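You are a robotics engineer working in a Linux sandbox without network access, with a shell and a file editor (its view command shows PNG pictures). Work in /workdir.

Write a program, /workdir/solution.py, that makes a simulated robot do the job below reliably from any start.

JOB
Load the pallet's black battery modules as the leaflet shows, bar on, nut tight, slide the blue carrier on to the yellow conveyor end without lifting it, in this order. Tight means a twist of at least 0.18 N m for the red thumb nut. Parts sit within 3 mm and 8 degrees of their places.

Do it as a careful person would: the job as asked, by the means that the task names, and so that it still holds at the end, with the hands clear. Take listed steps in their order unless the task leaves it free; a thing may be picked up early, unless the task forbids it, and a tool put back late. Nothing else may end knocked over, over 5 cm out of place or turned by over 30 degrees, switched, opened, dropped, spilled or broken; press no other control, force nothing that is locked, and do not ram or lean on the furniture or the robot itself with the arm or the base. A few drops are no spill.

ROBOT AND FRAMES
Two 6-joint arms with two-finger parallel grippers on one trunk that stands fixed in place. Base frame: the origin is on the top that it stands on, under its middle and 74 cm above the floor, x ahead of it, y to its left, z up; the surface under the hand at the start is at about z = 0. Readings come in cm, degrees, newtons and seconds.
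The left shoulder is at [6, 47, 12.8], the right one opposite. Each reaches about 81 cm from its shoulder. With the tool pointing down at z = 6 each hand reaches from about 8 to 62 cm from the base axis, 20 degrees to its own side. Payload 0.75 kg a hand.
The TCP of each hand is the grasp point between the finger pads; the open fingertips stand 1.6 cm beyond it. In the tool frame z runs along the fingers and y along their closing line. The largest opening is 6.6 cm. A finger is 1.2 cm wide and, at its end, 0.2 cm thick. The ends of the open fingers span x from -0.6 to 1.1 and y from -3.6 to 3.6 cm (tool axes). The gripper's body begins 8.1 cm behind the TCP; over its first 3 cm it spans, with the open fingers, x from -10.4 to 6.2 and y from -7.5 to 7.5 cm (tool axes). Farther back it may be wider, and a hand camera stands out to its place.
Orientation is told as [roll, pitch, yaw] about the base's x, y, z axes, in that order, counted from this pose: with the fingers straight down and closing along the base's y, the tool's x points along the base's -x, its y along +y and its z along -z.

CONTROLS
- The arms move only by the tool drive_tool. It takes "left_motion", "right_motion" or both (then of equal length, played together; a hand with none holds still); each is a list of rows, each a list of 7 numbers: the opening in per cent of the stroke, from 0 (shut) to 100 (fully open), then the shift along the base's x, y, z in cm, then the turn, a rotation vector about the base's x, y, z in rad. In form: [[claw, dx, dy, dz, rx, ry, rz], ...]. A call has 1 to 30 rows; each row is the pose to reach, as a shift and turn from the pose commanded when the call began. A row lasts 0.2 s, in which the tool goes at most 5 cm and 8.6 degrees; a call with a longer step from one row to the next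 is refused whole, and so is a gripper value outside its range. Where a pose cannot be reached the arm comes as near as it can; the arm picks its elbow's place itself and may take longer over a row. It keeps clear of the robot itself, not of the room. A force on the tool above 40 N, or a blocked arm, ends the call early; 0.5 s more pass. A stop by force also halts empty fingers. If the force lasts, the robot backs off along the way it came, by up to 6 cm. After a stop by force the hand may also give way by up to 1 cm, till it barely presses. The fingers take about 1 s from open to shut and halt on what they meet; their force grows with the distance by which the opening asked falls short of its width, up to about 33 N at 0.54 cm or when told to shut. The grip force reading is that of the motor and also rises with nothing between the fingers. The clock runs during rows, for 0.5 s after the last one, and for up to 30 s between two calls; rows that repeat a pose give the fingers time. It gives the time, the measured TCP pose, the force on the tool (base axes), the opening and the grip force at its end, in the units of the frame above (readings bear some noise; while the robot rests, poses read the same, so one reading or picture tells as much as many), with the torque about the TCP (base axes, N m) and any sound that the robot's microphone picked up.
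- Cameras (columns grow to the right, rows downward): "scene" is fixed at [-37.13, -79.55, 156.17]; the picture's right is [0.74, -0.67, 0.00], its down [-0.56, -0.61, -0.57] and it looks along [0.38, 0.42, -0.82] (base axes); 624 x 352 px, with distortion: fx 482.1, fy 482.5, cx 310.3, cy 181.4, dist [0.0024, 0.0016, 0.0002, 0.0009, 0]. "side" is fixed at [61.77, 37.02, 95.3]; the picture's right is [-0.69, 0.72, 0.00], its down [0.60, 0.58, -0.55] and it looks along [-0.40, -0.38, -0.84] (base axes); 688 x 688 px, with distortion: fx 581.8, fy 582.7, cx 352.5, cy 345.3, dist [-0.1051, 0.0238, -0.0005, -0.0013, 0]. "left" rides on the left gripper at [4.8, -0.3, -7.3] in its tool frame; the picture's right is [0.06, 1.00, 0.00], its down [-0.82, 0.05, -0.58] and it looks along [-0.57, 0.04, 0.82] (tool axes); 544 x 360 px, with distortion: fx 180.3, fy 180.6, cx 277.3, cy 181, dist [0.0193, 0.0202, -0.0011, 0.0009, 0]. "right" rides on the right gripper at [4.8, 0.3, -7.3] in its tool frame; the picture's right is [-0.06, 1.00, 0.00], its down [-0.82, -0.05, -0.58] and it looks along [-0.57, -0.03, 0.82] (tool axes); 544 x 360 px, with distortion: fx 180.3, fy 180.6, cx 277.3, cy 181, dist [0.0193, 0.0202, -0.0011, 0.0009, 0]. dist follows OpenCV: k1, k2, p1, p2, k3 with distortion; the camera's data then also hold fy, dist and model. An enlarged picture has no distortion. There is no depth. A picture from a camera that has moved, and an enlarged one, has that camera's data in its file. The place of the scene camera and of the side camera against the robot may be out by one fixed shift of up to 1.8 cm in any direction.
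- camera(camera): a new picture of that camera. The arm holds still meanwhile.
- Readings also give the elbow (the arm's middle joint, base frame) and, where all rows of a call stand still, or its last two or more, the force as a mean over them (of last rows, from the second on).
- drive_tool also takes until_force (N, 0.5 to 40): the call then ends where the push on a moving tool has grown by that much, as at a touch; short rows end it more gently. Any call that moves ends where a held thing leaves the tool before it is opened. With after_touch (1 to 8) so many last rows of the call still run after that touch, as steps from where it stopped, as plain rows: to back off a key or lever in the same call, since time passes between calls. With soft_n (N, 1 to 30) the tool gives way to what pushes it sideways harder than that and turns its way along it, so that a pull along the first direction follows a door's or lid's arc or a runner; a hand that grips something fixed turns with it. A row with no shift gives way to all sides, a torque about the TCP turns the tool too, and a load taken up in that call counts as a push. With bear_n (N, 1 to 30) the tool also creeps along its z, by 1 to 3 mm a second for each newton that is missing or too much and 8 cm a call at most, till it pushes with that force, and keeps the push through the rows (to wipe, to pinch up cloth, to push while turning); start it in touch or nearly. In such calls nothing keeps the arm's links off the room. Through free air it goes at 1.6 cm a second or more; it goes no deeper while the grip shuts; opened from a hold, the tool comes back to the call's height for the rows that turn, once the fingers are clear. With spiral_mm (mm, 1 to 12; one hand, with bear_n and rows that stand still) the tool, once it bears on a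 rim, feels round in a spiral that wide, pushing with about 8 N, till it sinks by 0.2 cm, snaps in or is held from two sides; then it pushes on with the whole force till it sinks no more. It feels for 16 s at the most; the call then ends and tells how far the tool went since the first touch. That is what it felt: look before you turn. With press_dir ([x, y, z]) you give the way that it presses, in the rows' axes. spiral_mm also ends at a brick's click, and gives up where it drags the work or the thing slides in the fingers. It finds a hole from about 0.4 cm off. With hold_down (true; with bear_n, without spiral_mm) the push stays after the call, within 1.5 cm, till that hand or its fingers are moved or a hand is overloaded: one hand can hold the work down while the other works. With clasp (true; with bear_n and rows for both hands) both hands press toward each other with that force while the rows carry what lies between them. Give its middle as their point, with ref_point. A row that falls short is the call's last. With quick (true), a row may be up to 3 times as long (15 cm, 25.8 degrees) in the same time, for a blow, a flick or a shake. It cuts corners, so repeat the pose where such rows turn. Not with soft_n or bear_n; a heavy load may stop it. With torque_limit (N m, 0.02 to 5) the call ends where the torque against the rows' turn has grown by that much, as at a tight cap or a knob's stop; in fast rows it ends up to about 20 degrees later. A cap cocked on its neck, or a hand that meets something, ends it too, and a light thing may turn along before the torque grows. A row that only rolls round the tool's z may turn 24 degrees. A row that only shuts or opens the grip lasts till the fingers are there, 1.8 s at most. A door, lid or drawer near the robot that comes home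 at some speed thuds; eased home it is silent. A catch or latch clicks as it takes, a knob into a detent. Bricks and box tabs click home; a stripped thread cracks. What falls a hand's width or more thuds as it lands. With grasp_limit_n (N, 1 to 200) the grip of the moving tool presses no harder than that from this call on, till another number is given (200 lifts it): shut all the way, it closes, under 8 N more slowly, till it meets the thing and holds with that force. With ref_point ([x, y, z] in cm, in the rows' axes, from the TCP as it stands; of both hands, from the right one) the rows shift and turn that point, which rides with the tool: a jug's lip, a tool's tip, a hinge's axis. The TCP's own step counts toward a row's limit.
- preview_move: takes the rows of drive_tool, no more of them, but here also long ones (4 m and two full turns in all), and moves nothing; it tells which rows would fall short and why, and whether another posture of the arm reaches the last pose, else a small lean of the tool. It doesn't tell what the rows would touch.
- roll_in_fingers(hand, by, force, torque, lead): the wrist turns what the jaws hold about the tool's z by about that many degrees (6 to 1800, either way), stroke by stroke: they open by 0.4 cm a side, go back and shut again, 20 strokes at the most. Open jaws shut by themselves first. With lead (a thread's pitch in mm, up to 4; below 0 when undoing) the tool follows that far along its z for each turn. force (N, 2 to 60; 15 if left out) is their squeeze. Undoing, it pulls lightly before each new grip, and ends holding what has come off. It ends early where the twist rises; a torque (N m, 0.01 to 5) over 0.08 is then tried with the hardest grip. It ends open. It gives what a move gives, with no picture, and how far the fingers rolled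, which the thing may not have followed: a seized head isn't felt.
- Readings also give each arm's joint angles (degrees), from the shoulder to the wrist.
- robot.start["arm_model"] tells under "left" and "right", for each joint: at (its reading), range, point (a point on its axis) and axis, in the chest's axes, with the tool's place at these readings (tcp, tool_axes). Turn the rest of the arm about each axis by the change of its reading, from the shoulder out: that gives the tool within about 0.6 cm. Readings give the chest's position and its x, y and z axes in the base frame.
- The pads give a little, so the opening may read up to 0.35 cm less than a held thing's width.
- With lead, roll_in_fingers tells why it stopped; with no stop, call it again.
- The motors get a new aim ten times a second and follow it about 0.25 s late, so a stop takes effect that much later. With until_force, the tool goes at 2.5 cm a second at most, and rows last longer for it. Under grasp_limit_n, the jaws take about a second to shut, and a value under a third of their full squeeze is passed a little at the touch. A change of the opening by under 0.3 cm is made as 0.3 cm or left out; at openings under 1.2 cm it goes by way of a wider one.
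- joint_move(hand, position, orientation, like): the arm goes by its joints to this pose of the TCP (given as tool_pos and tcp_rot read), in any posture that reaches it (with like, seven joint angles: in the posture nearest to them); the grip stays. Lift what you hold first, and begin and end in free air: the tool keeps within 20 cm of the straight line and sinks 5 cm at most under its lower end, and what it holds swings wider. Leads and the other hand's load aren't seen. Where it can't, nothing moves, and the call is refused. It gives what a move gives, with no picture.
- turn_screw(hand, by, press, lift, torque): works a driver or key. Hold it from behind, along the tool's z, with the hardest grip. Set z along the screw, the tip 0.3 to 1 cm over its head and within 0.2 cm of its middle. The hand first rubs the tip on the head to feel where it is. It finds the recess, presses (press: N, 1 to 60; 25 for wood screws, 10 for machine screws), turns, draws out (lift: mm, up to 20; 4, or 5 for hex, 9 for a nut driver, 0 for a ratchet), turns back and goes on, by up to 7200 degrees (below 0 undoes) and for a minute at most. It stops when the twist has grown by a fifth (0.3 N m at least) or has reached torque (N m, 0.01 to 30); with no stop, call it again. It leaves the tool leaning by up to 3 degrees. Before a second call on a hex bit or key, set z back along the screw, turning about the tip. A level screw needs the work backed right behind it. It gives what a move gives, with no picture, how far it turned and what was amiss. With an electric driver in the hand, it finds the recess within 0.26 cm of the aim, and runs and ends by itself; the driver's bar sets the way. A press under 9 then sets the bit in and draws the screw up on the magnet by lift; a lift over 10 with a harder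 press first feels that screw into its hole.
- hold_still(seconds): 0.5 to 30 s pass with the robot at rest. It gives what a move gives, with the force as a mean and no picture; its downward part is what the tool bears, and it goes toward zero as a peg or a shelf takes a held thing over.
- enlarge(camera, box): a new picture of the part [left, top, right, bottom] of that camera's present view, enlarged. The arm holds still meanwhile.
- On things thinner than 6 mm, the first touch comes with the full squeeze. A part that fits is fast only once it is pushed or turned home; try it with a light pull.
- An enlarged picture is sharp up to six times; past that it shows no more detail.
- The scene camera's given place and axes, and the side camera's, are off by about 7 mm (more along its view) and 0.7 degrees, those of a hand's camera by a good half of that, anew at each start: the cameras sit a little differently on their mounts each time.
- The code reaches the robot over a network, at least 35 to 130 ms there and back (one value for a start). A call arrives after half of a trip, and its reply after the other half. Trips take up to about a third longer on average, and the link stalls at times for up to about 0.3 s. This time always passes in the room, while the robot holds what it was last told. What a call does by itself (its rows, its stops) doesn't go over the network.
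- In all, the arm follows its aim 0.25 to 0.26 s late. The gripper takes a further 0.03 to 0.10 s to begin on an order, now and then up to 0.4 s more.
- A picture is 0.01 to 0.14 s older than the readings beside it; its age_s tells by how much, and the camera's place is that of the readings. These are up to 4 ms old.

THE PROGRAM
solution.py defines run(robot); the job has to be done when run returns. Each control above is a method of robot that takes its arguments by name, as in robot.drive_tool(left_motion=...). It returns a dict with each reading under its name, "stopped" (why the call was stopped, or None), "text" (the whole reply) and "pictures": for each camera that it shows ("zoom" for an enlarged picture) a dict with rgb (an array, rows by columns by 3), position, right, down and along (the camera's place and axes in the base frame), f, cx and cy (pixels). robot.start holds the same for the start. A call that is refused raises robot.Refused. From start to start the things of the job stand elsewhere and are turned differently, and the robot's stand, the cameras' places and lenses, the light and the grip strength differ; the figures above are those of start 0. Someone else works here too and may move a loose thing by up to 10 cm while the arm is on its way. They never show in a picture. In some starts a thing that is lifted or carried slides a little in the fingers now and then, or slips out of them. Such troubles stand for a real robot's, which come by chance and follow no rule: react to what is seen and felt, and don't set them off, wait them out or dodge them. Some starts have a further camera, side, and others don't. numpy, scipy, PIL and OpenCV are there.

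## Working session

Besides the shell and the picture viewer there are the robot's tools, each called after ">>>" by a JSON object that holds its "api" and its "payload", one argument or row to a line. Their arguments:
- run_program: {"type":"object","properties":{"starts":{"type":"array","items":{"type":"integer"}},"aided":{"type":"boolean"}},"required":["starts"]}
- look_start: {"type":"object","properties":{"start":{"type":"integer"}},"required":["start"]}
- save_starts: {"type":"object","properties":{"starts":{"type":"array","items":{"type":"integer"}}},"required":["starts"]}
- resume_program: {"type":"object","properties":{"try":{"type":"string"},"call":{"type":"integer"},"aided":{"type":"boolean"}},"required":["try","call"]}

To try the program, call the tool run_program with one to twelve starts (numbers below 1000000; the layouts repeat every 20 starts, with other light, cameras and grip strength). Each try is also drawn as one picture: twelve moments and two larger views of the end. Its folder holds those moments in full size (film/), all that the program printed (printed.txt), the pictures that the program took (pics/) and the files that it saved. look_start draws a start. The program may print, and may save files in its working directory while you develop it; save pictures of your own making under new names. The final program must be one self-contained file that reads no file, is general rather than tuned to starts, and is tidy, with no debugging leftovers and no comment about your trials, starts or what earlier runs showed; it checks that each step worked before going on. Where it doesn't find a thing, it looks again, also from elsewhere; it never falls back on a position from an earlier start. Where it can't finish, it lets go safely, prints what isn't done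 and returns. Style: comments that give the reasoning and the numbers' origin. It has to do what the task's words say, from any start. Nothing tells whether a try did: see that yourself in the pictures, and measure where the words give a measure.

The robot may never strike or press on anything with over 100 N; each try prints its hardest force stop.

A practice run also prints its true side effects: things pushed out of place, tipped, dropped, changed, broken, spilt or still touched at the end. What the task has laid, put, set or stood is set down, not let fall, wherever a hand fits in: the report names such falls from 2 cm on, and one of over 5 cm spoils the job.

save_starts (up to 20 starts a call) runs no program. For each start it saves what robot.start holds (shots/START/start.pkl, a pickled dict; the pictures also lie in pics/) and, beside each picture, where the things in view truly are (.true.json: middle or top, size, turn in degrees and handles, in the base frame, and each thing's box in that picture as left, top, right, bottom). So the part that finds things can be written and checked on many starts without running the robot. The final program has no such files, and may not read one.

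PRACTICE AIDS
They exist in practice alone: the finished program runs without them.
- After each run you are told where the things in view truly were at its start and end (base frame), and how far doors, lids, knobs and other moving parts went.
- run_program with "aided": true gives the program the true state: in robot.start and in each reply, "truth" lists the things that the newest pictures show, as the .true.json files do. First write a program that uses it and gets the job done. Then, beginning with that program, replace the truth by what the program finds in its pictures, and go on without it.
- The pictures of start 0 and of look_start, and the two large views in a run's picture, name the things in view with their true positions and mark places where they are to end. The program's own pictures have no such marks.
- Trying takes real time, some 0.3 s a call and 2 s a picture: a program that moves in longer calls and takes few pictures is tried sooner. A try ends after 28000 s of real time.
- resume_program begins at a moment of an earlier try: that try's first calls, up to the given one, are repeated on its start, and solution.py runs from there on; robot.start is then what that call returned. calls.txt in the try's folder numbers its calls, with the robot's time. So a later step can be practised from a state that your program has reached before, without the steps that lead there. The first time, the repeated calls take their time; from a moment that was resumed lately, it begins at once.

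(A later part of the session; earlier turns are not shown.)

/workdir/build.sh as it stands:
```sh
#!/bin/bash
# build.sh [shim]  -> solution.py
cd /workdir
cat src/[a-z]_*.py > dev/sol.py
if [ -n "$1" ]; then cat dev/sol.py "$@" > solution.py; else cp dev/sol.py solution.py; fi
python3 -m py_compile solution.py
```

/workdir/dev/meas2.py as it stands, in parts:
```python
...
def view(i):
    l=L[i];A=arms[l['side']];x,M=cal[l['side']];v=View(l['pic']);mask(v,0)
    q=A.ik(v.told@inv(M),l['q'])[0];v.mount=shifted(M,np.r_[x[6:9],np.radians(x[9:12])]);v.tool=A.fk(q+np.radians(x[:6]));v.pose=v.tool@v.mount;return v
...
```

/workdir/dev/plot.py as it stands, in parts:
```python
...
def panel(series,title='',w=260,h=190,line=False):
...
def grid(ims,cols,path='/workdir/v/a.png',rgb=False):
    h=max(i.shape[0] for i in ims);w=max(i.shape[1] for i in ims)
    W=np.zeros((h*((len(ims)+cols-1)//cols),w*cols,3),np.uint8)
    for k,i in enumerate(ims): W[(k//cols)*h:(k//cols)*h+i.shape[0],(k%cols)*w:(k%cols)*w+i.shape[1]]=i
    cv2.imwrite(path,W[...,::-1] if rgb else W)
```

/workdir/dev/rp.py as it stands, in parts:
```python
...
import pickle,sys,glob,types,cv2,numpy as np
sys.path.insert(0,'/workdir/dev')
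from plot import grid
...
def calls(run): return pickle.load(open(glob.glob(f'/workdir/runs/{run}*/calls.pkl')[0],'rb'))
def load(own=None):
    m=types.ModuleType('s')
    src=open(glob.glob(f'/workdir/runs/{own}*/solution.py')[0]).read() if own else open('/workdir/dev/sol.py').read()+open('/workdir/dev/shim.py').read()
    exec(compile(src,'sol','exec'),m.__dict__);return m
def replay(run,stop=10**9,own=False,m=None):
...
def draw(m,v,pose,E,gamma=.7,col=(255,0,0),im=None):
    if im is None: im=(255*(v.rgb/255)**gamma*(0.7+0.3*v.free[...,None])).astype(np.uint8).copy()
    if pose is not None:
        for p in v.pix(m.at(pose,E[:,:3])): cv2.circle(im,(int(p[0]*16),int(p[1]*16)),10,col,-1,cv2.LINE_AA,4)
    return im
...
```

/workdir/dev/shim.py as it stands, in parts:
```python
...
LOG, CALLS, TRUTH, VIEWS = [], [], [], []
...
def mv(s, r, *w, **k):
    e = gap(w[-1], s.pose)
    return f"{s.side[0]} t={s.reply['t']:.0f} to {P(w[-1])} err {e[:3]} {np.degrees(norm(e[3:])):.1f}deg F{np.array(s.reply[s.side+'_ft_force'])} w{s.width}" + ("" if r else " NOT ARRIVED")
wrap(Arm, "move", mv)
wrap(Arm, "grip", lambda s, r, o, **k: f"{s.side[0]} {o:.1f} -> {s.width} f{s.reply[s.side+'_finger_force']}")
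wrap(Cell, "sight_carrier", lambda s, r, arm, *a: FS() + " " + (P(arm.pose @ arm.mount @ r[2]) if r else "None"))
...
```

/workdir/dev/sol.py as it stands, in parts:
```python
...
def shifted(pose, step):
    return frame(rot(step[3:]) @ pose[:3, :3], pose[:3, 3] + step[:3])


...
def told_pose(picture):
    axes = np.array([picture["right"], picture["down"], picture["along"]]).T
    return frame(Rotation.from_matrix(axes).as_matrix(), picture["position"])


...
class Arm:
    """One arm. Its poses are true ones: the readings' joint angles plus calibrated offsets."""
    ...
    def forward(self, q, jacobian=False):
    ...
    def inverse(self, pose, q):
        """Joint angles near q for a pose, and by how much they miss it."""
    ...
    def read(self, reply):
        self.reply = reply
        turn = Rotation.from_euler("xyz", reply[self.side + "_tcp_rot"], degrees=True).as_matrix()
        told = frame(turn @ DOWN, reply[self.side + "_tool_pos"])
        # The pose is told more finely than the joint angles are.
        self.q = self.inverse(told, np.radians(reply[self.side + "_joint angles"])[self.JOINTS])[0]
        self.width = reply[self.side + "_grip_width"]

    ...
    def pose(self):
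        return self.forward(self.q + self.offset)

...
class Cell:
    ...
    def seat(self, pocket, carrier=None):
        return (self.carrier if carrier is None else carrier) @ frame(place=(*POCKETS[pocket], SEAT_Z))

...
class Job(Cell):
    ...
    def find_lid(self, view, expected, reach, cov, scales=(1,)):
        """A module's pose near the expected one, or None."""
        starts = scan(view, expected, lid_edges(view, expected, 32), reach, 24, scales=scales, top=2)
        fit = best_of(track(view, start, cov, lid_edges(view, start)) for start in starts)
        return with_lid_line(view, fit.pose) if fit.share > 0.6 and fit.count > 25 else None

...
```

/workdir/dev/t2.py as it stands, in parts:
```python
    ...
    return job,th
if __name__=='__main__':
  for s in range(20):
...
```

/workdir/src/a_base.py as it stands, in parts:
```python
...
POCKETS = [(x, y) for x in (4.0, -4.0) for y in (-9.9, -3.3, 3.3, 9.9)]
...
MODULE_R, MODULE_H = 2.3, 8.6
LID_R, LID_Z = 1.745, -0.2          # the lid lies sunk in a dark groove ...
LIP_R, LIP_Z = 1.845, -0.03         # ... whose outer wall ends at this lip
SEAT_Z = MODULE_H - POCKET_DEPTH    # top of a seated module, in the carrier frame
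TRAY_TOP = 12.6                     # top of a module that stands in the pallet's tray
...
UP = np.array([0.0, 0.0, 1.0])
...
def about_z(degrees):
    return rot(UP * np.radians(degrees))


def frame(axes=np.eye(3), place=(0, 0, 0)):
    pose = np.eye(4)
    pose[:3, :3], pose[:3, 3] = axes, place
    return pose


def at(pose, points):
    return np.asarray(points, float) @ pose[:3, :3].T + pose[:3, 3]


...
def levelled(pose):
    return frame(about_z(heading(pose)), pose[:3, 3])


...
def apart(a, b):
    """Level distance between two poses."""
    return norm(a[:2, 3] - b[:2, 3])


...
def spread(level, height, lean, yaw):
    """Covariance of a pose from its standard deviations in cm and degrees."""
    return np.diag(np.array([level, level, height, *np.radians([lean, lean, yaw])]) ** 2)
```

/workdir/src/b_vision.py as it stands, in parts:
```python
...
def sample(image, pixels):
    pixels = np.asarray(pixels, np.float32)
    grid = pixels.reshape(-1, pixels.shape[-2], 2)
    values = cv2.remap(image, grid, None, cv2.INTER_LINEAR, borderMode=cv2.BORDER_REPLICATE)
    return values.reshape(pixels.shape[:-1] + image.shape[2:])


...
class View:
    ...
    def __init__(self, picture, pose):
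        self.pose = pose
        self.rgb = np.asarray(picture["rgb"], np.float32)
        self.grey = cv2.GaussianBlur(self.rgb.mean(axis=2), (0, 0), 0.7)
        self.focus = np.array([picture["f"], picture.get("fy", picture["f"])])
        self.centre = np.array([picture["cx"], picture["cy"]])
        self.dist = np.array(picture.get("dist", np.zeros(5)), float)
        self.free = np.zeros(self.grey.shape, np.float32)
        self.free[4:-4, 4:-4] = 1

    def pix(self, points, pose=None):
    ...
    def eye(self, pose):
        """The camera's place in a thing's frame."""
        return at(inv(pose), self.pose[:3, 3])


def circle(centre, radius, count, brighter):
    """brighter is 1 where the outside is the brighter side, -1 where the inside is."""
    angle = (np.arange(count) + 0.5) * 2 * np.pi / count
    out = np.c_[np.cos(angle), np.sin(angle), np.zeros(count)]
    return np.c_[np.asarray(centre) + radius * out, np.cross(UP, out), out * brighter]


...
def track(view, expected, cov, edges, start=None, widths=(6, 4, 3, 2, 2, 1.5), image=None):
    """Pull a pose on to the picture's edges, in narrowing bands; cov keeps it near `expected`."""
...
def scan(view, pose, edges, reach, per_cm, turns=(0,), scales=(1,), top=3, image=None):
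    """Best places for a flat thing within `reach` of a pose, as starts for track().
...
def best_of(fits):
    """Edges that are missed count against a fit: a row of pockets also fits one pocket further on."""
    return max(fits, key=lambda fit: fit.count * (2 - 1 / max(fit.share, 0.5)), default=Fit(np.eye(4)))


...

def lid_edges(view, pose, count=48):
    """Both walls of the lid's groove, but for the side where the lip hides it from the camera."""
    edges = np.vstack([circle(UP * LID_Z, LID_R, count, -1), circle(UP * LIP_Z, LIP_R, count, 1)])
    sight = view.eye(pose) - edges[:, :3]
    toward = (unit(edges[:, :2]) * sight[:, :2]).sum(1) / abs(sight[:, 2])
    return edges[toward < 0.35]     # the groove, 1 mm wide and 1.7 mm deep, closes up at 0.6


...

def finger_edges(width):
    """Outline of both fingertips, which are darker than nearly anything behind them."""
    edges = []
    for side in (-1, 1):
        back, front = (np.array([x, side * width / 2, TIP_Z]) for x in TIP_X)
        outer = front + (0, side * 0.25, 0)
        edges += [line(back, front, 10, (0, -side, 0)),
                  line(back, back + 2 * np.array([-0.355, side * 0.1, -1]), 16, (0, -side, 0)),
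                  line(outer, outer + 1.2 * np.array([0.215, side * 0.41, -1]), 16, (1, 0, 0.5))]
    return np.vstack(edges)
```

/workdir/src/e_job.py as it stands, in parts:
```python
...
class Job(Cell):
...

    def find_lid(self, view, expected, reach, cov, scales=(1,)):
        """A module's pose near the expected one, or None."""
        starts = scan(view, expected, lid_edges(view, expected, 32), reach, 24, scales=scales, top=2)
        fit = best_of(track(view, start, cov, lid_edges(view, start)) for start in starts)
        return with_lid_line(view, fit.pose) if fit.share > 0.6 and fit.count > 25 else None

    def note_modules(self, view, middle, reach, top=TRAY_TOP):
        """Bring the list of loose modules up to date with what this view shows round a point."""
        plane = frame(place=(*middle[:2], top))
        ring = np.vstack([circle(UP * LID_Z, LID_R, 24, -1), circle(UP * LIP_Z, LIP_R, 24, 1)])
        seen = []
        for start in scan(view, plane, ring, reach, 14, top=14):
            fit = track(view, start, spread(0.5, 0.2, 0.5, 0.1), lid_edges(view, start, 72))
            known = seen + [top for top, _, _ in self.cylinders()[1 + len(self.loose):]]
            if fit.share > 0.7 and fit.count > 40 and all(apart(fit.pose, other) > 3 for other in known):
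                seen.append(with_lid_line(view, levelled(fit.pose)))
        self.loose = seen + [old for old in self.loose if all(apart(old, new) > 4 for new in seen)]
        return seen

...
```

```bash
cd /workdir && python3 - <<'E'
p='/workdir/src/a_base.py';s=open(p).read()
s=s.replace('''LID_R, LID_Z = 1.745, -0.2          # the lid lies sunk in a dark groove ...
LIP_R, LIP_Z = 1.845, -0.03         # ... whose outer wall ends at this lip
''','''LID_R, LID_Z = 1.745, -0.2          # the lid lies sunk ...
LIP_R, LIP_Z = 1.84, -0.02          # ... inside this lip
''')
open(p,'w').write(s)
p='/workdir/src/b_vision.py';s=open(p).read()
a=s.index('def lid_edges');b=s.index('def finger_edges')
s=s[:a]+'''def lid_edges(view, pose, count=72):
    """The lid's outline in view.bluish; seen at a slant, the lip cuts off some of its near side."""
    edges = circle(UP * LID_Z, LID_R, count, -1)
    sight = view.eye(pose) - edges[:, :3]
    toward = -(edges[:, 6:9] * sight).sum(1) / abs(sight[:, 2])
    edges[:, :3] += edges[:, 6:9] * np.clip(toward * (LIP_Z - LID_Z) - (LIP_R - LID_R), 0, 0.3)[:, None]
    return edges


def with_lid_line(view, pose):
    """The module's pose turned so that y runs along its lid's line, within a quarter turn."""
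    angles = np.arange(-90, 90, 1.0)
    strip = np.stack(np.broadcast_arrays(np.linspace(-0.3, 0.3, 13)[:, None],
                                         np.linspace(-1.35, 1.35, 28)[None, :], LID_Z + 0.04), axis=-1)
    points = np.array([strip @ about_z(angle).T for angle in angles])
    profile = sample(view.bluish, view.pix(at(pose, points))).mean(axis=2)
    valley = (np.minimum(profile[:, :-8], profile[:, 8:]) - profile[:, 4:-4]).max(axis=1)
    score = cv2.GaussianBlur(np.tile(valley, 3)[None], (0, 0), 1.5)[0, len(angles):-len(angles)]
    return pose @ frame(about_z(angles[np.argmax(score)]))


'''+s[b:]
s=s.replace('''        self.focus = np''','''        # The lids are bluer than the black round them, and evenly so whichever way the light falls.
        self.bluish = cv2.GaussianBlur(3 * (self.rgb[..., 2] - self.rgb[..., 0]), (0, 0), 1.0)
        self.focus = np''')
open(p,'w').write(s)
p='/workdir/src/e_job.py';s=open(p).read()
s=s.replace('''reach, 24, scales=scales, top=2)
        fit = best_of(track(view, start, cov, lid_edges(view, start)) for start in starts)
        return with_lid_line(view, fit.pose) if fit.share > 0.6 and fit.count > 25 else None''','''reach, 24, scales=scales, top=2,
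                      image=view.bluish)
        return best_lid(view, starts, cov)''')
a=s.index("        ring = np.vstack");b=s.index("        self.loose = seen +")
s=s[:a]+'''        seen = []
        for start in scan(view, plane, circle(UP * LID_Z, LID_R - 0.02, 40, -1), reach, 14, top=14,
                          image=view.bluish):
            module = best_lid(view, [start], spread(0.5, 0.2, 0.5, 0.1), least=0.8)
            known = seen + [self.seat(pocket) for pocket in range(len(POCKETS))]
            if module is not None and all(apart(module, other) > 3 for other in known):
                seen.append(levelled(module))
'''+s[b:]
open(p,'w').write(s)
p='/workdir/src/b_vision.py';s=open(p).read()
s=s.replace('''def finger_edges''','''def best_lid(view, starts, cov, least=0.55):
    """The pose of a module from at least that share of its lid's outline, or None."""
    fit = best_of(track(view, start, cov, lid_edges(view, start), widths=(8, 5, 3), image=view.bluish)
                  for start in starts)
    if fit.share < 0.4:
        return None
    edges = lid_edges(view, fit.pose)
    fit = track(view, fit.pose, cov, edges, widths=(3, 2, 2), image=view.bluish)
    return with_lid_line(view, fit.pose) if fit.share > 0.7 and fit.count > least * len(edges) else None


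def finger_edges''')
open(p,'w').write(s)
E
./build.sh; cat > /tmp/a.py <<'E'
import sys;sys.path.insert(0,'/workdir/dev')
from rp import *
m=replay('007');print('\n'.join(l[:220] for l in m.LOG if 'find_lid' in l or 'note_mod' in l or 'Trace' in l))
E
python3 /tmp/a.py
```

```text
Calibrated on 10 pictures, with a misfit of 0.7 sigma.
diverged at 62 drive_tool enlarge
[ 32] note_modules 72/1.00 72/1.00 72/1.00 72/1.00 49/1.00 49/1.00 14/0.29 32/0.44
        [32.62 22.33 12.52] h-26.0 t0.0| err [-0.58  0.03 -0.08] trueyaw -26 tilt 0
        [35.34 28.67 12.47] h-59.0 t0.0| err [-0.56  
[ 34] note_modules 72/1.00 72/1.00 72/1.00 72/1.00 56/1.00 56/1.00 23/0.32 14/0.27
        [38.15 34.83 12.47] h9.0 t0.0| err [-0.65  0.13 -0.13] trueyaw 9 tilt 0
        [40.7  41.15 12.45] h-39.0 t0.0| err [-0.6   0.25
[ 36] note_modules 72/1.00 72/1.00 72/1.00 72/1.00 15/0.39 14/0.33 16/0.22 30/1.00
        [35.27 28.67 12.56] h-58.0 t0.0| err [-0.63  0.07 -0.04] trueyaw -59 tilt 0
        [32.54 22.34 12.55] h-26.0 t0.0| err [-0.66  
[ 40] find_lid 72/1.00 12/0.20 72/1.00 [13.65 -3.01  9.29] h-0.2 t1.3 vs expected [-0.06 -0.07  0.06] [ 0.12  0.25 -0.  ]| err [-0.62 -0.02  0.09] trueyaw -1 tilt 1
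[ 46] note_modules 72/1.00 72/1.00 12/0.44 11/0.39 15/0.68 14/0.64 21/0.62 21/0.55
        [13.89 -3.05  8.62] h-0.0 t0.0| err [-0.61 -0.05  0.02] trueyaw 0 tilt 0
[ 50] find_lid 58/0.94 14/0.28 56/0.90 [30.94 -9.88 17.02] h1.2 t0.5 vs expected [ 0.11 -0.14  0.17] [ 0.52 -0.12  1.  ]| err [-0.57  0.15  0.02] trueyaw 0 tilt 0
[ 56] find_lid 59/0.86 6/0.15 70/1.00 [ 30.95 -10.28  14.05] h0.2 t0.4 vs expected [0.02 0.02 0.01] [-0.74  0.4  -1.  ]| err [-0.58  0.03  0.05] trueyaw 0 tilt 0
[ 61] note_modules 70/0.97 71/0.99 72/1.00 72/1.00 21/0.29 11/0.23 12/0.40 11/0.37
        [27.23 32.01 12.61] h-40.0 t0.0| err [-0.57  0.11  0.01] trueyaw -40 tilt 0
        [24.55 25.62 12.65] h-50.0 t0.0| err [-0.65  
```

```bash
cd /workdir && cat > /tmp/a.py <<'E'
import sys;sys.path.insert(0,'/workdir/dev')
from rp import *
o=load('007');cap=[]
f=o.Job.find_lid
def g(s,v,e,*a): cap.append((len(o.CALLS),v,e,a,list(o.TRUTH)));return f(s,v,e,*a)
o.Job.find_lid=g
replay('007',m=o)
m=load();ims=[]
for n,v,e,a,th in cap:
    v.bluish=cv2.GaussianBlur(3*(v.rgb[...,2]-v.rgb[...,0]),(0,0),1.0);m.TRUTH[:]=th;m.CALLS[:]=[0]*n
    r=m.Job.find_lid(None,v,e,*a);print(m.LOG[-1][:200])
    if n in(56,69,137,133,50,105):
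        im=np.repeat(np.clip(80+v.bluish*5/3,0,255).astype(np.uint8)[...,None],3,2);ims.append(draw(m,v,r,m.lid_edges(v,r),im=im))
grid(ims,3,rgb=True)
E
python3 /tmp/a.py
```

```text
Calibrated on 10 pictures, with a misfit of 0.7 sigma.
Stopped: a module won't go into its pocket. Not done: loading the modules.
[ 40] find_lid 72/1.00 13/0.22 72/1.00 [13.65 -3.01  9.29] h-0.2 t1.2 vs expected [-0.05 -0.07  0.04] [ 0.09  0.22 -0.  ]| err [-0.62 -0.02  0.09] trueyaw -1 tilt 1
[ 50] find_lid 56/0.90 16/0.32 57/0.92 [30.94 -9.89 17.03] h1.2 t0.5 vs expected [ 0.12 -0.14  0.14] [ 0.51 -0.11  1.  ]| err [-0.57  0.15  0.03] trueyaw 0 tilt 0
[ 56] find_lid 53/0.77 5/0.12 50/0.72 [ 30.9  -10.31  14.07] h1.2 t1.1 vs expected [-0.03 -0.    0.01] [ 0.   -1.06  1.  ]| err [-0.52  0.02  0.07] trueyaw 0 tilt 0
[ 65] find_lid 71/0.99 71/0.99 [30.67 -3.62 15.62] h-4.9 t2.9 vs expected [-0.26 -0.1  -0.08] [ 0.96  1.32 -5.  ]| err [-0.61  0.09  0.12] trueyaw -5 tilt 3
[ 69] find_lid 65/0.90 65/0.90 [30.83 -3.52 14.09] h0.4 t0.1 vs expected [ 0.04 -0.02 -0.  ] [0.41 0.36 0.  ]| err [-0.58 -0.03  0.09] trueyaw 0 tilt 0
[ 78] find_lid 60/1.00 12/0.24 60/1.00 [30.6   2.77 16.37] h-0.1 t1.8 vs expected [-0.05 -0.08  0.02] [-0.34  0.37  0.  ]| err [-0.6   0.01  0.07] trueyaw 0 tilt 2
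[ 82] find_lid 69/1.00 6/0.11 69/1.00 [30.95  3.26 14.04] h-1.2 t0.8 vs expected [0.02 0.01 0.  ] [ 0.13  0.44 -1.  ]| err [-0.59  0.11  0.04] trueyaw -1 tilt 0
[ 91] find_lid 61/1.00 19/0.27 60/1.00 [30.9   9.8  15.94] h-0.6 t1.9 vs expected [-0.03  0.11  0.02] [ 0.37  0.15 -1.  ]| err [-0.62  0.04  0.04] trueyaw -1 tilt 2
[ 96] find_lid 69/1.00 6/0.10 69/1.00 [30.82  9.8  14.04] h-0.0 t0.3 vs expected [ 0.02 -0.01 -0.01] [-0.02 -0.05  0.  ]| err [-0.68  0.08  0.04] trueyaw 0 tilt 1
[105] find_lid 70/0.97 9/0.14 70/0.97 [13.71 -2.99  9.28] h4.7 t1.5 vs expected [-0.1   0.05 -0.16] [0.49 0.11 5.  ]| err [-0.73 -0.09  0.08] trueyaw 5 tilt 1
[118] find_lid 54/0.89 6/0.10 53/0.88 [ 22.95 -10.    16.54] h1.2 t0.5 vs expected [ 0.06 -0.03  0.05] [ 0.2  -0.21  1.  ]| err [-0.57 -0.03  0.04] trueyaw 0 tilt 1
[121] find_lid 69/0.97 8/0.15 68/0.96 [ 22.94 -10.29  14.3 ] h0.3 t0.8 vs expected [ 0.03  0.03 -0.02] [-0.06  0.24 -0.  ]| err [-0.54  0.07  0.1 ] trueyaw 0 tilt 1
[133] find_lid 68/0.94 69/0.96 [23.08 -3.59 15.61] h-1.3 t2.8 vs expected [0.04 0.05 0.1 ] [ 0.59 -0.03 -1.  ]| err [-0.69  0.02  0.12] trueyaw -2 tilt 3
[137] find_lid 68/0.94 7/0.16 65/0.90 [22.78 -3.54 14.1 ] h-0.4 t0.4 vs expected [0.04 0.05 0.11] [ 0.55 -0.23 -1.  ]| err [-0.69 -0.03  0.1 ] trueyaw -1 tilt 0
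[139] find_lid 67/0.93 68/0.94 [22.77 -3.39 16.97] h-0.2 t0.5 vs expected [0.04 0.05 0.1 ] [ 0.51 -0.07 -1.  ]| err [-0.62  0.04  0.07] trueyaw -1 tilt 1
[145] find_lid 66/0.92 8/0.18 64/0.89 [22.8  -3.54 14.09] h-0.5 t0.4 vs expected [0.04 0.04 0.1 ] [ 0.56 -0.1  -1.  ]| err [-0.68  0.07  0.09] trueyaw -1 tilt 0
[147] find_lid 72/1.00 71/0.99 [23.01 -3.51 16.94] h-0.6 t0.6 vs expected [0.04 0.07 0.11] [ 0.61 -0.25 -1.  ]| err [-0.57  0.04  0.14] trueyaw -1 tilt 0
[152] find_lid 66/0.92 8/0.18 64/0.89 [22.84 -3.63 14.23] h-1.0 t0.5 vs expected [0.04 0.04 0.1 ] [ 0.53 -0.18 -1.  ]| err [-0.65  0.    0.13] trueyaw -1 tilt 1
```

View /workdir/v/a.png

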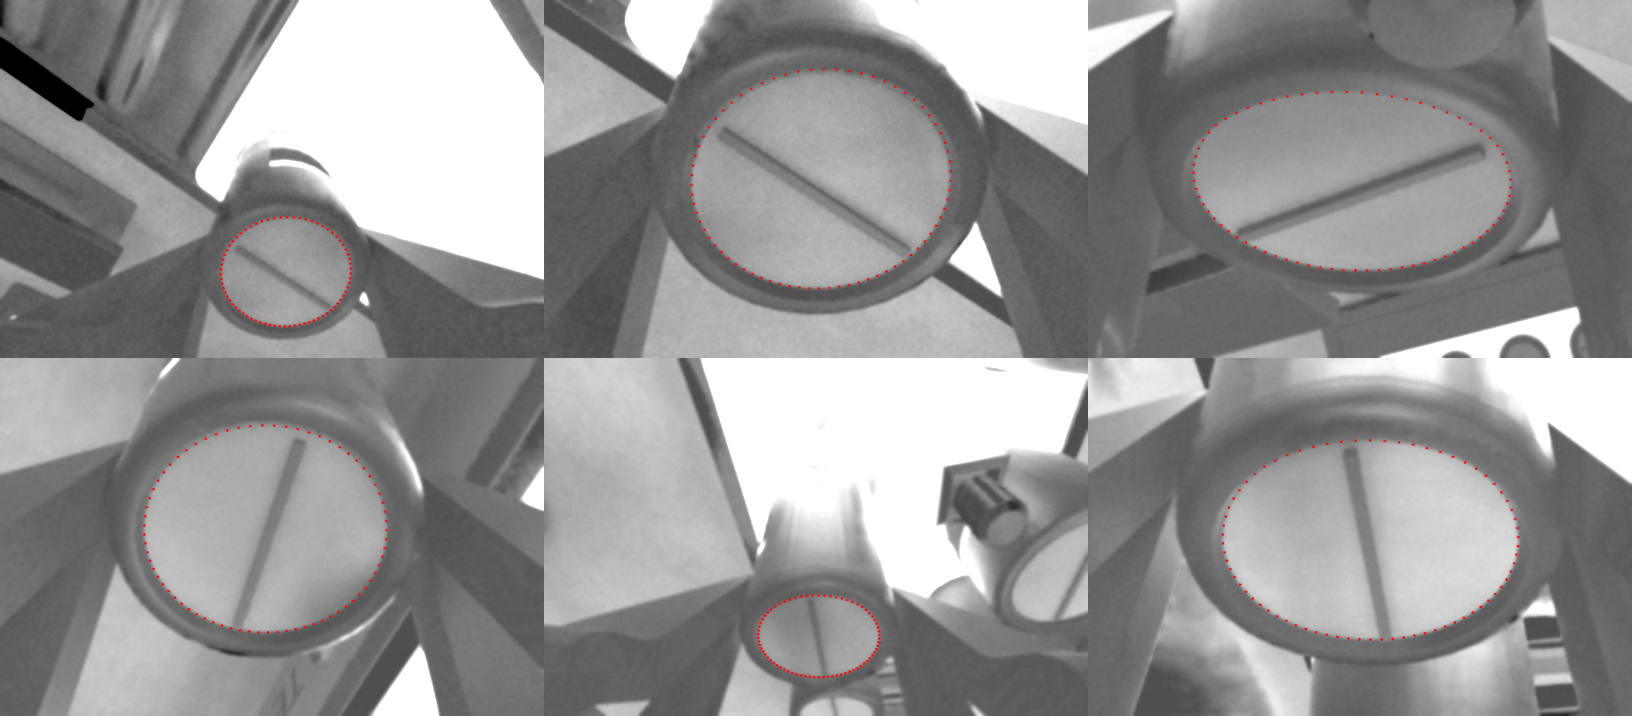

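```bash
cd /workdir && cat > dev/lagdata.py <<'E'
import sys;sys.path.insert(0,'/workdir/dev')
from rp import *
def collect(run):
    o=load(run);D=[]
    f=o.Arm.drive
    def g(s,cmds,**k):
        q0=s.q.copy();qs=[];q=q0
        for c in cmds: q=s.inverse(c,q)[0];qs.append(q)
        r=f(s,cmds,**k)
        J=s.forward(s.q,True)[1]
        D.append(dict(n=len(o.CALLS),side=s.side,q0=q0,qs=np.array(qs),q=s.q.copy(),held=s.reply[s.side+'_finger_force']>5,Jz=J[2],F=np.array(s.reply[s.side+'_ft_force']),T=np.array(s.reply[s.side+'_torque']),J=J,z=s.pose[2,3]))
        return r
    o.Arm.drive=g;replay(run,m=o);return D
if __name__=='__main__':
    D=collect(sys.argv[1])
    np.set_printoptions(precision=2,suppress=True,linewidth=200,sign=' ',floatmode='fixed')
    for d in D:
        if len(d['qs'])>8:
            qs=np.degrees(d['qs']);print(d['n'],d['side'][0],int(d['held']),len(qs),'cmd-q',(qs[-1]-np.degrees(d['q']))[[0,1,2,4]],'last3',(qs[-1]-qs[-4])[[0,1,2,4]],'Jz',d['Jz'][[1,2]].round())
E
python3 dev/lagdata.py 007 | head -70
```

```text
Calibrated on 10 pictures, with a misfit of 0.7 sigma.
Stopped: a module won't go into its pocket. Not done: loading the modules.
3 l 0 13 cmd-q [ 0.20  0.30 -0.86  0.28] last3 [ 4.20  3.98 -4.60 -1.41] Jz [-32.00 -34.00]
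5 l 0 13 cmd-q [-0.10  1.28  0.40 -0.27] last3 [-9.63  1.74  1.20  0.93] Jz [-20.00 -29.00]
6 r 0 13 cmd-q [ 0.05  0.03 -0.32 -0.09] last3 [  3.07   7.82 -10.19   1.14] Jz [-43.00 -33.00]
8 r 0 9 cmd-q [ 0.53  0.89 -0.65  0.11] last3 [ 2.41  4.22 -3.40 -0.51] Jz [-50.00 -33.00]
11 r 0 10 cmd-q [-1.18 -0.01  0.92 -1.52] last3 [ -2.82 -10.08   9.03  -3.21] Jz [-31.00 -40.00]
15 r 0 9 cmd-q [ 0.31  1.81 -2.67  1.25] last3 [  2.63   7.18 -12.21   9.40] Jz [-51.00 -29.00]
17 r 0 14 cmd-q [-1.28 -0.21  1.65 -0.66] last3 [-13.18  -4.59   1.88   2.66] Jz [-20.00 -30.00]
18 l 0 13 cmd-q [ 0.23  0.93 -1.62  0.71] last3 [  2.87   9.61 -13.43   2.16] Jz [-46.00 -33.00]
21 l 0 9 cmd-q [ 0.63  1.09 -1.34  0.51] last3 [ 2.06  2.45 -0.84 -1.52] Jz [-50.00 -33.00]
23 l 0 10 cmd-q [-0.55 -0.16  0.95 -1.06] last3 [ -2.31 -10.01   8.97  -3.17] Jz [-32.00 -40.00]
27 l 0 9 cmd-q [ 0.13  1.45 -1.78  0.72] last3 [  2.65   7.61 -13.07   9.76] Jz [-52.00 -29.00]
29 l 0 11 cmd-q [-0.22 -1.24  2.15 -0.39] last3 [-8.88 -5.93  2.55  0.92] Jz [-33.00 -35.00]
35 l 0 14 cmd-q [ 0.18  1.70 -0.49 -0.37] last3 [-0.00  1.13  7.19 -7.76] Jz [-37.00 -30.00]
39 l 1 17 cmd-q [-0.25  0.17  0.53 -0.45] last3 [ 0.00  1.72  8.35 -9.84] Jz [-51.00 -30.00]
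44 l 0 19 cmd-q [ 0.29 -0.50  2.21 -1.29] last3 [-15.68  -1.89  -1.35   2.23] Jz [-21.00 -30.00]
45 r 0 17 cmd-q [-0.09  0.41 -0.17 -0.16] last3 [ -0.00   1.69   8.87 -10.56] Jz [-45.00 -29.00]
49 r 1 13 cmd-q [-0.36  0.47  0.99 -0.45] last3 [-2.31  0.83  0.67 -0.92] Jz [-45.00 -30.00]
59 r 0 14 cmd-q [ 0.51 -0.91  2.41 -0.64] last3 [-11.53  -5.27   1.55   3.76] Jz [-21.00 -30.00]
60 l 0 10 cmd-q [ 0.55  0.01  0.59  0.06] last3 [-0.00  1.49  6.50 -7.90] Jz [-29.00 -35.00]
62 l 0 21 cmd-q [ 0.63  0.86  0.87 -1.65] last3 [ 0.00  1.94  3.27 -4.98] Jz [-28.00 -32.00]
64 l 1 20 cmd-q [-0.22 -2.40  0.78 -0.58] last3 [ -0.00  -0.86  10.97 -10.04] Jz [-57.00 -36.00]
72 l 0 15 cmd-q [ 0.37  2.20  1.14 -1.34] last3 [ 0.00  3.00  6.17 -7.78] Jz [-35.00 -30.00]
77 l 1 16 cmd-q [-0.64 -1.19  2.38 -2.08] last3 [ 1.06  2.40 -2.53  0.41] Jz [-51.00 -30.00]
85 l 0 22 cmd-q [ 1.40 -0.05  2.58 -4.04] last3 [-0.00  3.10  6.35 -8.04] Jz [-27.00 -29.00]
90 l 1 13 cmd-q [-0.13 -0.04 -0.09 -0.07] last3 [ 1.00  3.55 -3.37  0.40] Jz [-46.00 -30.00]
99 l 0 14 cmd-q [ 0.81  0.84  1.78 -2.06] last3 [ 0.00  3.04  6.26 -7.54] Jz [-35.00 -30.00]
104 l 1 21 cmd-q [-0.13  0.34  0.60 -0.41] last3 [ 0.00  1.92  8.43 -9.87] Jz [-51.00 -30.00]
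109 l 0 19 cmd-q [-0.67 -1.05  2.54 -0.86] last3 [-15.68  -1.79  -1.41   2.27] Jz [-21.00 -31.00]
110 r 0 17 cmd-q [-0.37  0.38  0.01 -0.05] last3 [ -0.00   1.69   8.87 -10.56] Jz [-45.00 -29.00]
117 r 1 11 cmd-q [-0.21 -0.22  0.98 -0.38] last3 [-2.60  0.93  2.02 -1.26] Jz [-41.00 -30.00]
124 r 0 14 cmd-q [ 0.96 -0.40  0.46 -0.21] last3 [-13.40  -3.03  -1.09   3.45] Jz [-20.00 -30.00]
125 l 0 13 cmd-q [-0.27  0.82 -0.11 -0.24] last3 [ 0.01  1.29  6.58 -7.70] Jz [-25.00 -35.00]
127 l 0 18 cmd-q [ 1.01 -0.32  1.39 -1.25] last3 [ 0.00  1.43  7.26 -7.97] Jz [-26.00 -28.00]
132 l 1 23 cmd-q [-0.07 -2.48  0.64 -0.58] last3 [  0.00  -0.96  11.13 -10.11] Jz [-54.00 -34.00]
154 l 1 21 cmd-q [-1.91 -0.97  3.38 -2.42] last3 [-11.00  -1.98  -0.95   3.14] Jz [-21.00 -30.00]
```

```bash
cd /workdir && cat > /tmp/a.py <<'E'
import sys;sys.path.insert(0,'/workdir/dev')
from lagdata import *
from plot import panel
D=collect('007')
S=[d for d in D if len(d['qs'])<=5]
tau=np.array([d['J'][:3].T@d['F']/100+d['J'][3:].T@d['T'] for d in S]);e=np.degrees([d['qs'][-1]-d['q'] for d in S]);h=np.array([d['held'] for d in S])
grid([panel([(e[~h,j],tau[~h,j]),(e[h,j],tau[h,j])],f'j{j} tau vs cmd-q',400,300) for j in range(6)],3)
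for j in range(6): print(j,np.polyfit(e[:,j],tau[:,j],1).round(2),np.corrcoef(e[:,j],tau[:,j])[0,1].round(2))
E
python3 /tmp/a.py
```

```text
Calibrated on 10 pictures, with a misfit of 0.7 sigma.
Stopped: a module won't go into its pocket. Not done: loading the modules.
0 [-0.4   0.04] -0.23
1 [-0.26  0.17] -0.21
2 [-1.29 -0.03] -0.58
3 [ 0.16 -0.02] 0.29
4 [ 0.55 -0.18] 0.23
5 [ 0.01 -0.01] 0.16
```

View /workdir/v/a.png

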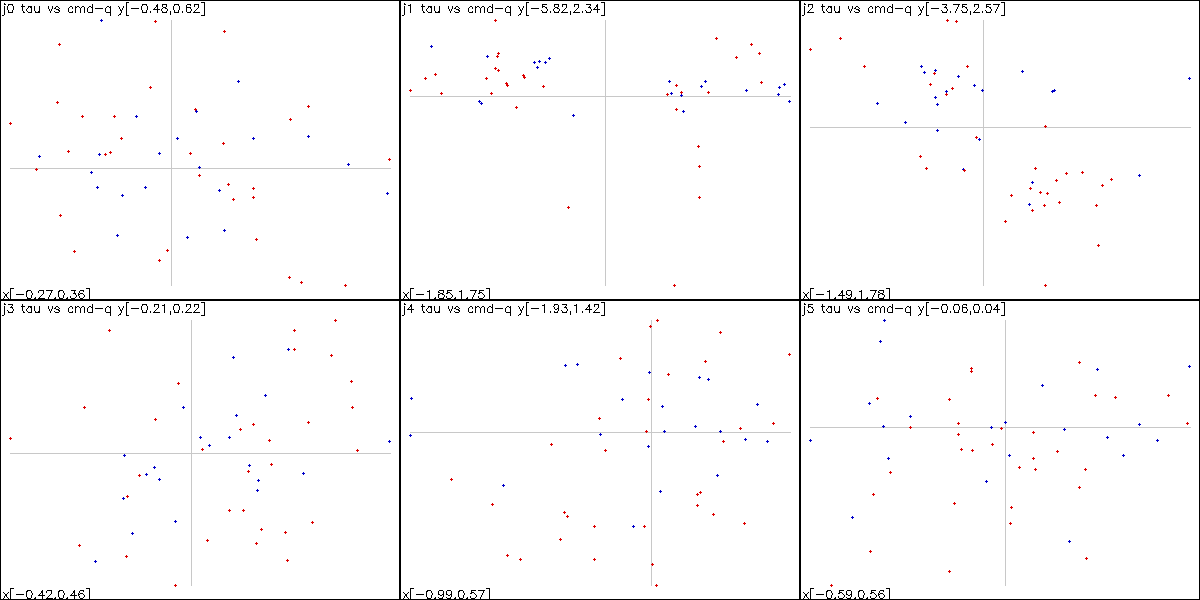

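```bash
cd /workdir && cat > dev/lagdata.py <<'E'
import sys;sys.path.insert(0,'/workdir/dev')
from rp import *
def collect(run):
    start,C=calls(run);m=load()
    class R: pass
    R.start=start;arms={s:m.Arm(R,s) for s in('left','right')};D=[]
    cmd={s:a.forward(a.q) for s,a in arms.items()};qc={s:a.q for s,a in arms.items()}
    for n,(name,k,rep) in enumerate(C):
        if isinstance(rep,str): continue
        if name=='drive_tool':
            s='left' if 'left_motion' in k else 'right';a=arms[s];q0=a.q;qs=[qc[s]]
            for r in k[s+'_motion']:
                p=m.shifted(cmd[s],np.array(r[1:]));qs.append(a.inverse(p,qs[-1])[0])
            cmd[s]=p;qc[s]=qs[-1];a.read(rep);J=a.forward(a.q,True)[1]
            D.append(dict(n=n+1,side=s,q0=q0,qs=np.array(qs),q=a.q.copy(),held=rep[s+'_finger_force']>5,F=np.array(rep[s+'_ft_force']),T=np.array(rep[s+'_torque']),J=J,Jz=J[2],later=None,t=rep['t']))
        elif name in('camera','enlarge') and k['camera'] in arms and D and D[-1]['side']==k['camera']:
            a=arms[k['camera']];p=list(rep['pictures'].values())[0]
            D[-1]['later']=a.inverse(m.told_pose(p)@m.inv(a.told_mount),a.q)[0]
    return D
if __name__=='__main__':
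    D=collect(sys.argv[1])
    np.set_printoptions(precision=2,suppress=True,linewidth=200,sign=' ',floatmode='fixed')
    for d in D[:75]:
        qs=np.degrees(d['qs']);print(d['n'],d['side'][0],int(d['held']),len(qs),'cmd-q',(qs[-1]-np.degrees(d['q']))[[0,1,2,4]],'last3',(qs[-1]-qs[max(-4,-len(qs))])[[0,1,2,4]],'Jz',d['Jz'][[1,2]].round(),'' if d['later'] is None else np.degrees(d['later']-d['q'])[[0,1,2,4]])
E
python3 dev/lagdata.py 007; sed -i 's/^S=.*/S=D/' /tmp/a.py; python3 /tmp/a.py
```

```text
1 l 0 7 cmd-q [ 0.40 -0.76  1.03 -0.69] last3 [ 0.78 -8.94  9.64 -0.90] Jz [-20.00 -30.00] 
2 r 0 6 cmd-q [-0.10 -0.67  0.25 -0.10] last3 [ 9.57 -4.56  8.76 -4.41] Jz [-20.00 -30.00] 
3 l 0 13 cmd-q [ 0.25  0.51 -0.45 -0.14] last3 [ 4.19  3.98 -4.62 -1.39] Jz [-32.00 -34.00] [ 0.04  0.20 -0.20  0.06]
5 l 0 13 cmd-q [-0.34  0.95  0.25 -0.04] last3 [-9.68  1.78  1.18  0.91] Jz [-20.00 -29.00] 
6 r 0 13 cmd-q [-0.10  0.14 -0.56  0.14] last3 [  3.09   7.82 -10.21   1.16] Jz [-43.00 -33.00] [-0.05  0.01 -0.01 -0.02]
8 r 0 9 cmd-q [ 0.22 -0.08 -0.28 -0.09] last3 [ 2.38  4.19 -3.32 -0.52] Jz [-50.00 -33.00] [-0.10 -0.05  0.10 -0.11]
11 r 0 10 cmd-q [-0.61 -0.74  0.10 -0.31] last3 [ -2.70 -10.04   8.85  -3.02] Jz [-31.00 -40.00] [-0.20  0.03  0.09 -0.16]
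13 r 0 8 cmd-q [-0.30  0.17 -0.60  0.39] last3 [ -2.14  12.33 -16.29   6.71] Jz [-49.00 -37.00] [-0.07  0.16 -0.27  0.21]
15 r 0 9 cmd-q [ 0.13  1.17 -2.88  1.58] last3 [  2.62   7.29 -12.39   9.54] Jz [-51.00 -29.00] [-0.07  0.21 -0.31  0.24]
17 r 0 14 cmd-q [-0.63 -0.45 -0.12  0.54] last3 [-13.16  -4.55   1.82   2.67] Jz [-20.00 -30.00] 
18 l 0 13 cmd-q [-0.07  0.88 -1.60  0.48] last3 [  2.88   9.58 -13.39   2.14] Jz [-46.00 -33.00] [-0.00  0.22 -0.32  0.17]
21 l 0 9 cmd-q [ 0.24  0.58 -1.65  0.40] last3 [ 2.02  2.40 -0.76 -1.54] Jz [-50.00 -33.00] [ 0.07  0.37 -0.61  0.32]
23 l 0 10 cmd-q [-0.10 -0.45 -0.55  0.35] last3 [-2.19 -9.88  8.78 -2.96] Jz [-32.00 -40.00] [ 0.08  0.10 -0.13  0.05]
25 l 0 8 cmd-q [ 0.08  0.28 -0.67  0.28] last3 [ -2.12  12.48 -16.71   7.15] Jz [-50.00 -37.00] [-0.02  0.13 -0.19  0.08]
27 l 0 9 cmd-q [ 0.22  1.00 -2.28  1.07] last3 [  2.62   7.77 -13.36   9.95] Jz [-52.00 -29.00] [-0.02  0.69 -1.25  0.64]
29 l 0 11 cmd-q [ 0.05 -1.40  0.85  0.24] last3 [-8.87 -5.82  2.42  0.92] Jz [-33.00 -35.00] [ 0.03  0.11 -0.14  0.07]
31 l 0 8 cmd-q [-0.12  0.77 -0.22  0.07] last3 [ 1.35  3.58  0.37 -0.71] Jz [-36.00 -33.00] [-0.03  0.07 -0.10  0.05]
33 l 0 6 cmd-q [-0.28  0.17 -0.11 -0.15] last3 [-10.70   2.58  -2.18  -0.33] Jz [-36.00 -33.00] [-0.07  0.04 -0.01 -0.01]
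35 l 0 14 cmd-q [ 0.21  1.00 -0.12 -0.18] last3 [ 0.00  1.08  7.26 -7.78] Jz [-37.00 -30.00] [ 0.12  0.18 -0.16 -0.03]
37 l 0 6 cmd-q [ 0.07  0.83 -0.15  0.02] last3 [ 0.00  1.40  3.03 -4.43] Jz [-37.00 -29.00] 
38 l 1 3 cmd-q [-0.01  0.82 -0.22  0.00] last3 [ 0.00  0.00  0.00  0.00] Jz [-37.00 -29.00] 
39 l 1 17 cmd-q [-0.33  0.32 -0.51  0.40] last3 [ 0.00  1.52  8.67 -9.96] Jz [-51.00 -30.00] [-0.06  0.09 -0.10  0.01]
41 l 1 4 cmd-q [-0.55 -1.02  0.09 -0.23] last3 [-0.61 -1.53  2.11 -2.89] Jz [-51.00 -30.00] 
42 l 0 3 cmd-q [-0.54 -0.97 -0.50  0.52] last3 [ 0.00  0.00  0.00  0.00] Jz [-51.00 -30.00] 
43 l 0 5 cmd-q [-0.48 -1.84 -1.53  0.58] last3 [-0.00 -0.91 -4.24  5.15] Jz [-51.00 -30.00] 
44 l 0 19 cmd-q [-0.30 -0.16 -0.70 -0.05] last3 [-15.72  -1.69  -1.48   2.32] Jz [-21.00 -30.00] 
45 r 0 17 cmd-q [-0.43  0.38 -0.44  0.23] last3 [ -0.00   1.63   8.95 -10.58] Jz [-45.00 -29.00] [-0.05 -0.06  0.14 -0.05]
47 r 0 6 cmd-q [-0.33  0.49 -0.25 -0.16] last3 [-0.00  1.39  2.62 -4.01] Jz [-45.00 -28.00] 
48 r 1 3 cmd-q [-0.30  0.48 -0.54  0.34] last3 [ 0.00  0.00  0.00  0.00] Jz [-45.00 -28.00] 
49 r 1 13 cmd-q [-0.47  0.56 -0.73  0.45] last3 [-2.30  0.79  0.72 -0.91] Jz [-45.00 -30.00] [-0.01  0.06 -0.10  0.11]
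51 r 1 3 cmd-q [-0.31 -1.46 -0.02 -0.12] last3 [-0.11 -1.99  1.80 -1.92] Jz [-46.00 -30.00] 
52 r 1 3 cmd-q [-0.05 -1.59 -0.65  0.46] last3 [ 0.26 -0.18  0.63 -0.46] Jz [-45.00 -30.00] 
53 r 1 3 cmd-q [-0.09 -1.67 -0.97  0.64] last3 [ 0.16 -0.09 -0.99  0.59] Jz [-45.00 -30.00] 
54 r 1 3 cmd-q [-0.37 -1.79 -0.58  0.63] last3 [-0.26 -0.11  0.31  0.17] Jz [-45.00 -30.00] 
55 r 1 6 cmd-q [-0.20  0.57 -0.39  0.32] last3 [-0.03  0.34  1.80 -2.14] Jz [-45.00 -30.00] [-0.06 -0.00  0.09 -0.03]
57 r 0 3 cmd-q [-0.21  0.56 -0.37  0.38] last3 [ 0.00  0.00  0.00  0.00] Jz [-45.00 -30.00] 
58 r 0 5 cmd-q [-0.23 -1.44 -1.55  0.94] last3 [-0.00 -0.63 -4.83  5.46] Jz [-45.00 -30.00] 
59 r 0 14 cmd-q [ 0.17 -0.89  0.48  0.38] last3 [-11.57  -5.12   1.42   3.76] Jz [-21.00 -30.00] 
60 l 0 10 cmd-q [-0.11  0.71  0.28 -0.11] last3 [-0.01  1.54  6.46 -7.91] Jz [-29.00 -35.00] [-0.06  0.06 -0.05  0.03]
62 l 0 21 cmd-q [ 0.34  0.83  0.52 -1.06] last3 [ 0.00  1.90  3.29 -4.96] Jz [-28.00 -32.00] 
63 l 1 3 cmd-q [ 0.56  0.80  0.46 -1.04] last3 [ 0.00  0.00  0.00  0.00] Jz [-28.00 -32.00] 
64 l 1 20 cmd-q [-0.00 -1.43 -0.94  0.88] last3 [ -0.00  -1.09  11.38 -10.21] Jz [-57.00 -36.00] [ 0.00  0.07 -0.17  0.11]
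66 l 1 4 cmd-q [ 0.09 -2.30 -0.71  0.37] last3 [ 0.38 -1.63  2.00 -2.46] Jz [-57.00 -36.00] 
67 l 1 3 cmd-q [ 0.10 -2.37 -0.84  0.58] last3 [ 0.07 -0.73 -0.03 -0.36] Jz [-57.00 -37.00] 
68 l 1 6 cmd-q [-0.03 -0.24 -1.18  1.04] last3 [ 0.00  0.60  2.09 -2.12] Jz [-57.00 -37.00] [ 0.01  0.11 -0.23  0.21]
70 l 0 3 cmd-q [-0.15 -0.28 -1.08  0.62] last3 [ 0.00  0.00  0.00  0.00] Jz [-56.00 -37.00] 
71 l 0 5 cmd-q [-0.11 -1.81 -1.69  0.78] last3 [-0.00 -0.00 -5.73  5.66] Jz [-57.00 -37.00] 
72 l 0 15 cmd-q [-0.12  0.82 -0.33  0.28] last3 [ 0.01  2.54  6.68 -7.82] Jz [-35.00 -30.00] [ 0.02  0.11 -0.15  0.01]
74 l 0 7 cmd-q [ 0.15  1.00 -0.22 -0.13] last3 [ 0.00  1.44  3.07 -4.51] Jz [-35.00 -29.00] 
75 l 0 3 cmd-q [ 0.15  0.83 -0.91 -0.29] last3 [ 0.03  0.45 -1.16 -0.40] Jz [-36.00 -29.00] 
76 l 1 3 cmd-q [ 0.13  0.78 -0.84 -0.21] last3 [ 0.00  0.00  0.00  0.00] Jz [-36.00 -29.00] 
77 l 1 16 cmd-q [-0.63 -0.41  0.53 -0.96] last3 [ 1.05  2.46 -2.66  0.52] Jz [-51.00 -30.00] [ 0.03 -0.16  0.23 -0.16]
79 l 1 3 cmd-q [-0.85 -2.63  0.34 -0.51] last3 [-1.39 -3.02  2.85 -2.99] Jz [-51.00 -30.00] 
80 l 1 3 cmd-q [-0.58 -2.61  0.29 -0.25] last3 [ 0.36 -0.90  0.07  0.65] Jz [-51.00 -31.00] 
81 l 1 6 cmd-q [-0.45 -0.50  0.26 -0.42] last3 [ 0.01  1.10  2.28 -2.38] Jz [-51.00 -31.00] [ 0.01 -0.18  0.30 -0.22]
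83 l 0 3 cmd-q [-0.42 -0.49 -0.37 -0.21] last3 [ 0.00  0.00  0.00  0.00] Jz [-51.00 -31.00] 
84 l 0 5 cmd-q [-0.47 -1.90  0.44 -0.85] last3 [-0.01  0.16 -6.13  5.89] Jz [-51.00 -31.00] 
85 l 0 22 cmd-q [ 0.63  0.80  0.19 -0.66] last3 [ 0.02  2.84  6.51 -7.96] Jz [-27.00 -29.00] [ 0.23  0.14 -0.09 -0.03]
87 l 0 7 cmd-q [ 0.30  1.34 -0.03 -0.84] last3 [ 0.00  1.70  3.31 -5.01] Jz [-27.00 -29.00] 
88 l 0 3 cmd-q [ 0.06  1.04 -1.02 -0.41] last3 [-0.65  0.73 -1.33 -0.24] Jz [-27.00 -28.00] 
89 l 1 3 cmd-q [ 0.06  1.02 -0.96 -0.38] last3 [ 0.00  0.00  0.00  0.00] Jz [-27.00 -28.00] 
90 l 1 13 cmd-q [-0.13  0.90 -1.62  0.80] last3 [ 0.99  3.61 -3.51  0.55] Jz [-46.00 -30.00] [-0.02  0.12 -0.17  0.01]
92 l 1 3 cmd-q [-0.51 -1.65 -0.99  0.61] last3 [-0.40 -2.76  0.97 -1.85] Jz [-46.00 -30.00] 
93 l 1 3 cmd-q [-0.46 -1.86 -0.64  0.48] last3 [-0.14 -0.70  0.52 -0.16] Jz [-46.00 -31.00] 
94 l 1 3 cmd-q [-0.19 -1.90 -0.49  0.45] last3 [ 0.26 -0.23  0.37 -0.14] Jz [-46.00 -31.00] 
95 l 1 6 cmd-q [-0.15  0.41 -0.78  0.47] last3 [ 0.03  0.37  1.82 -2.16] Jz [-46.00 -30.00] [-0.03  0.08 -0.15  0.06]
97 l 0 3 cmd-q [-0.20  0.42 -0.86  0.54] last3 [ 0.00  0.00  0.00  0.00] Jz [-46.00 -30.00] 
98 l 0 5 cmd-q [-0.02 -1.44 -1.60  0.97] last3 [-0.01 -0.60 -4.86  5.47] Jz [-46.00 -31.00] 
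99 l 0 14 cmd-q [ 0.34  0.36  0.35 -0.46] last3 [ 0.01  2.73  6.58 -7.55] Jz [-35.00 -30.00] [ 0.11  0.16 -0.19  0.09]
101 l 0 7 cmd-q [ 0.45  0.76 -0.13 -0.33] last3 [ 0.00  1.47  3.07 -4.54] Jz [-35.00 -29.00] 
102 l 0 3 cmd-q [ 0.32  0.82 -1.15  0.06] last3 [-0.34  0.65 -1.75  0.59] Jz [-35.00 -29.00] 
103 l 1 3 cmd-q [ 0.35  0.60 -0.93 -0.07] last3 [ 0.00  0.00  0.00  0.00] Jz [-35.00 -29.00] 
104 l 1 21 cmd-q [-0.01  0.36 -0.26  0.17] last3 [ -0.00   1.73   8.75 -10.00] Jz [-51.00 -30.00] [-0.01  0.25 -0.39  0.15]
106 l 1 5 cmd-q [-0.14 -0.15  0.20 -0.20] last3 [-0.19 -0.59  1.71 -2.14] Jz [-52.00 -30.00] 
107 l 0 3 cmd-q [-0.16 -0.07 -0.50  0.49] last3 [ 0.00  0.00  0.00  0.00] Jz [-51.00 -30.00] 
0 [-0.02 -0.02] -0.03
1 [-0.36 -0.18] -0.31
2 [-1.09 -0.82] -0.56
3 [-0.03 -0.01] -0.13
4 [-0.01 -0.09] -0.01
5 [-0.01 -0.  ] -0.2
```

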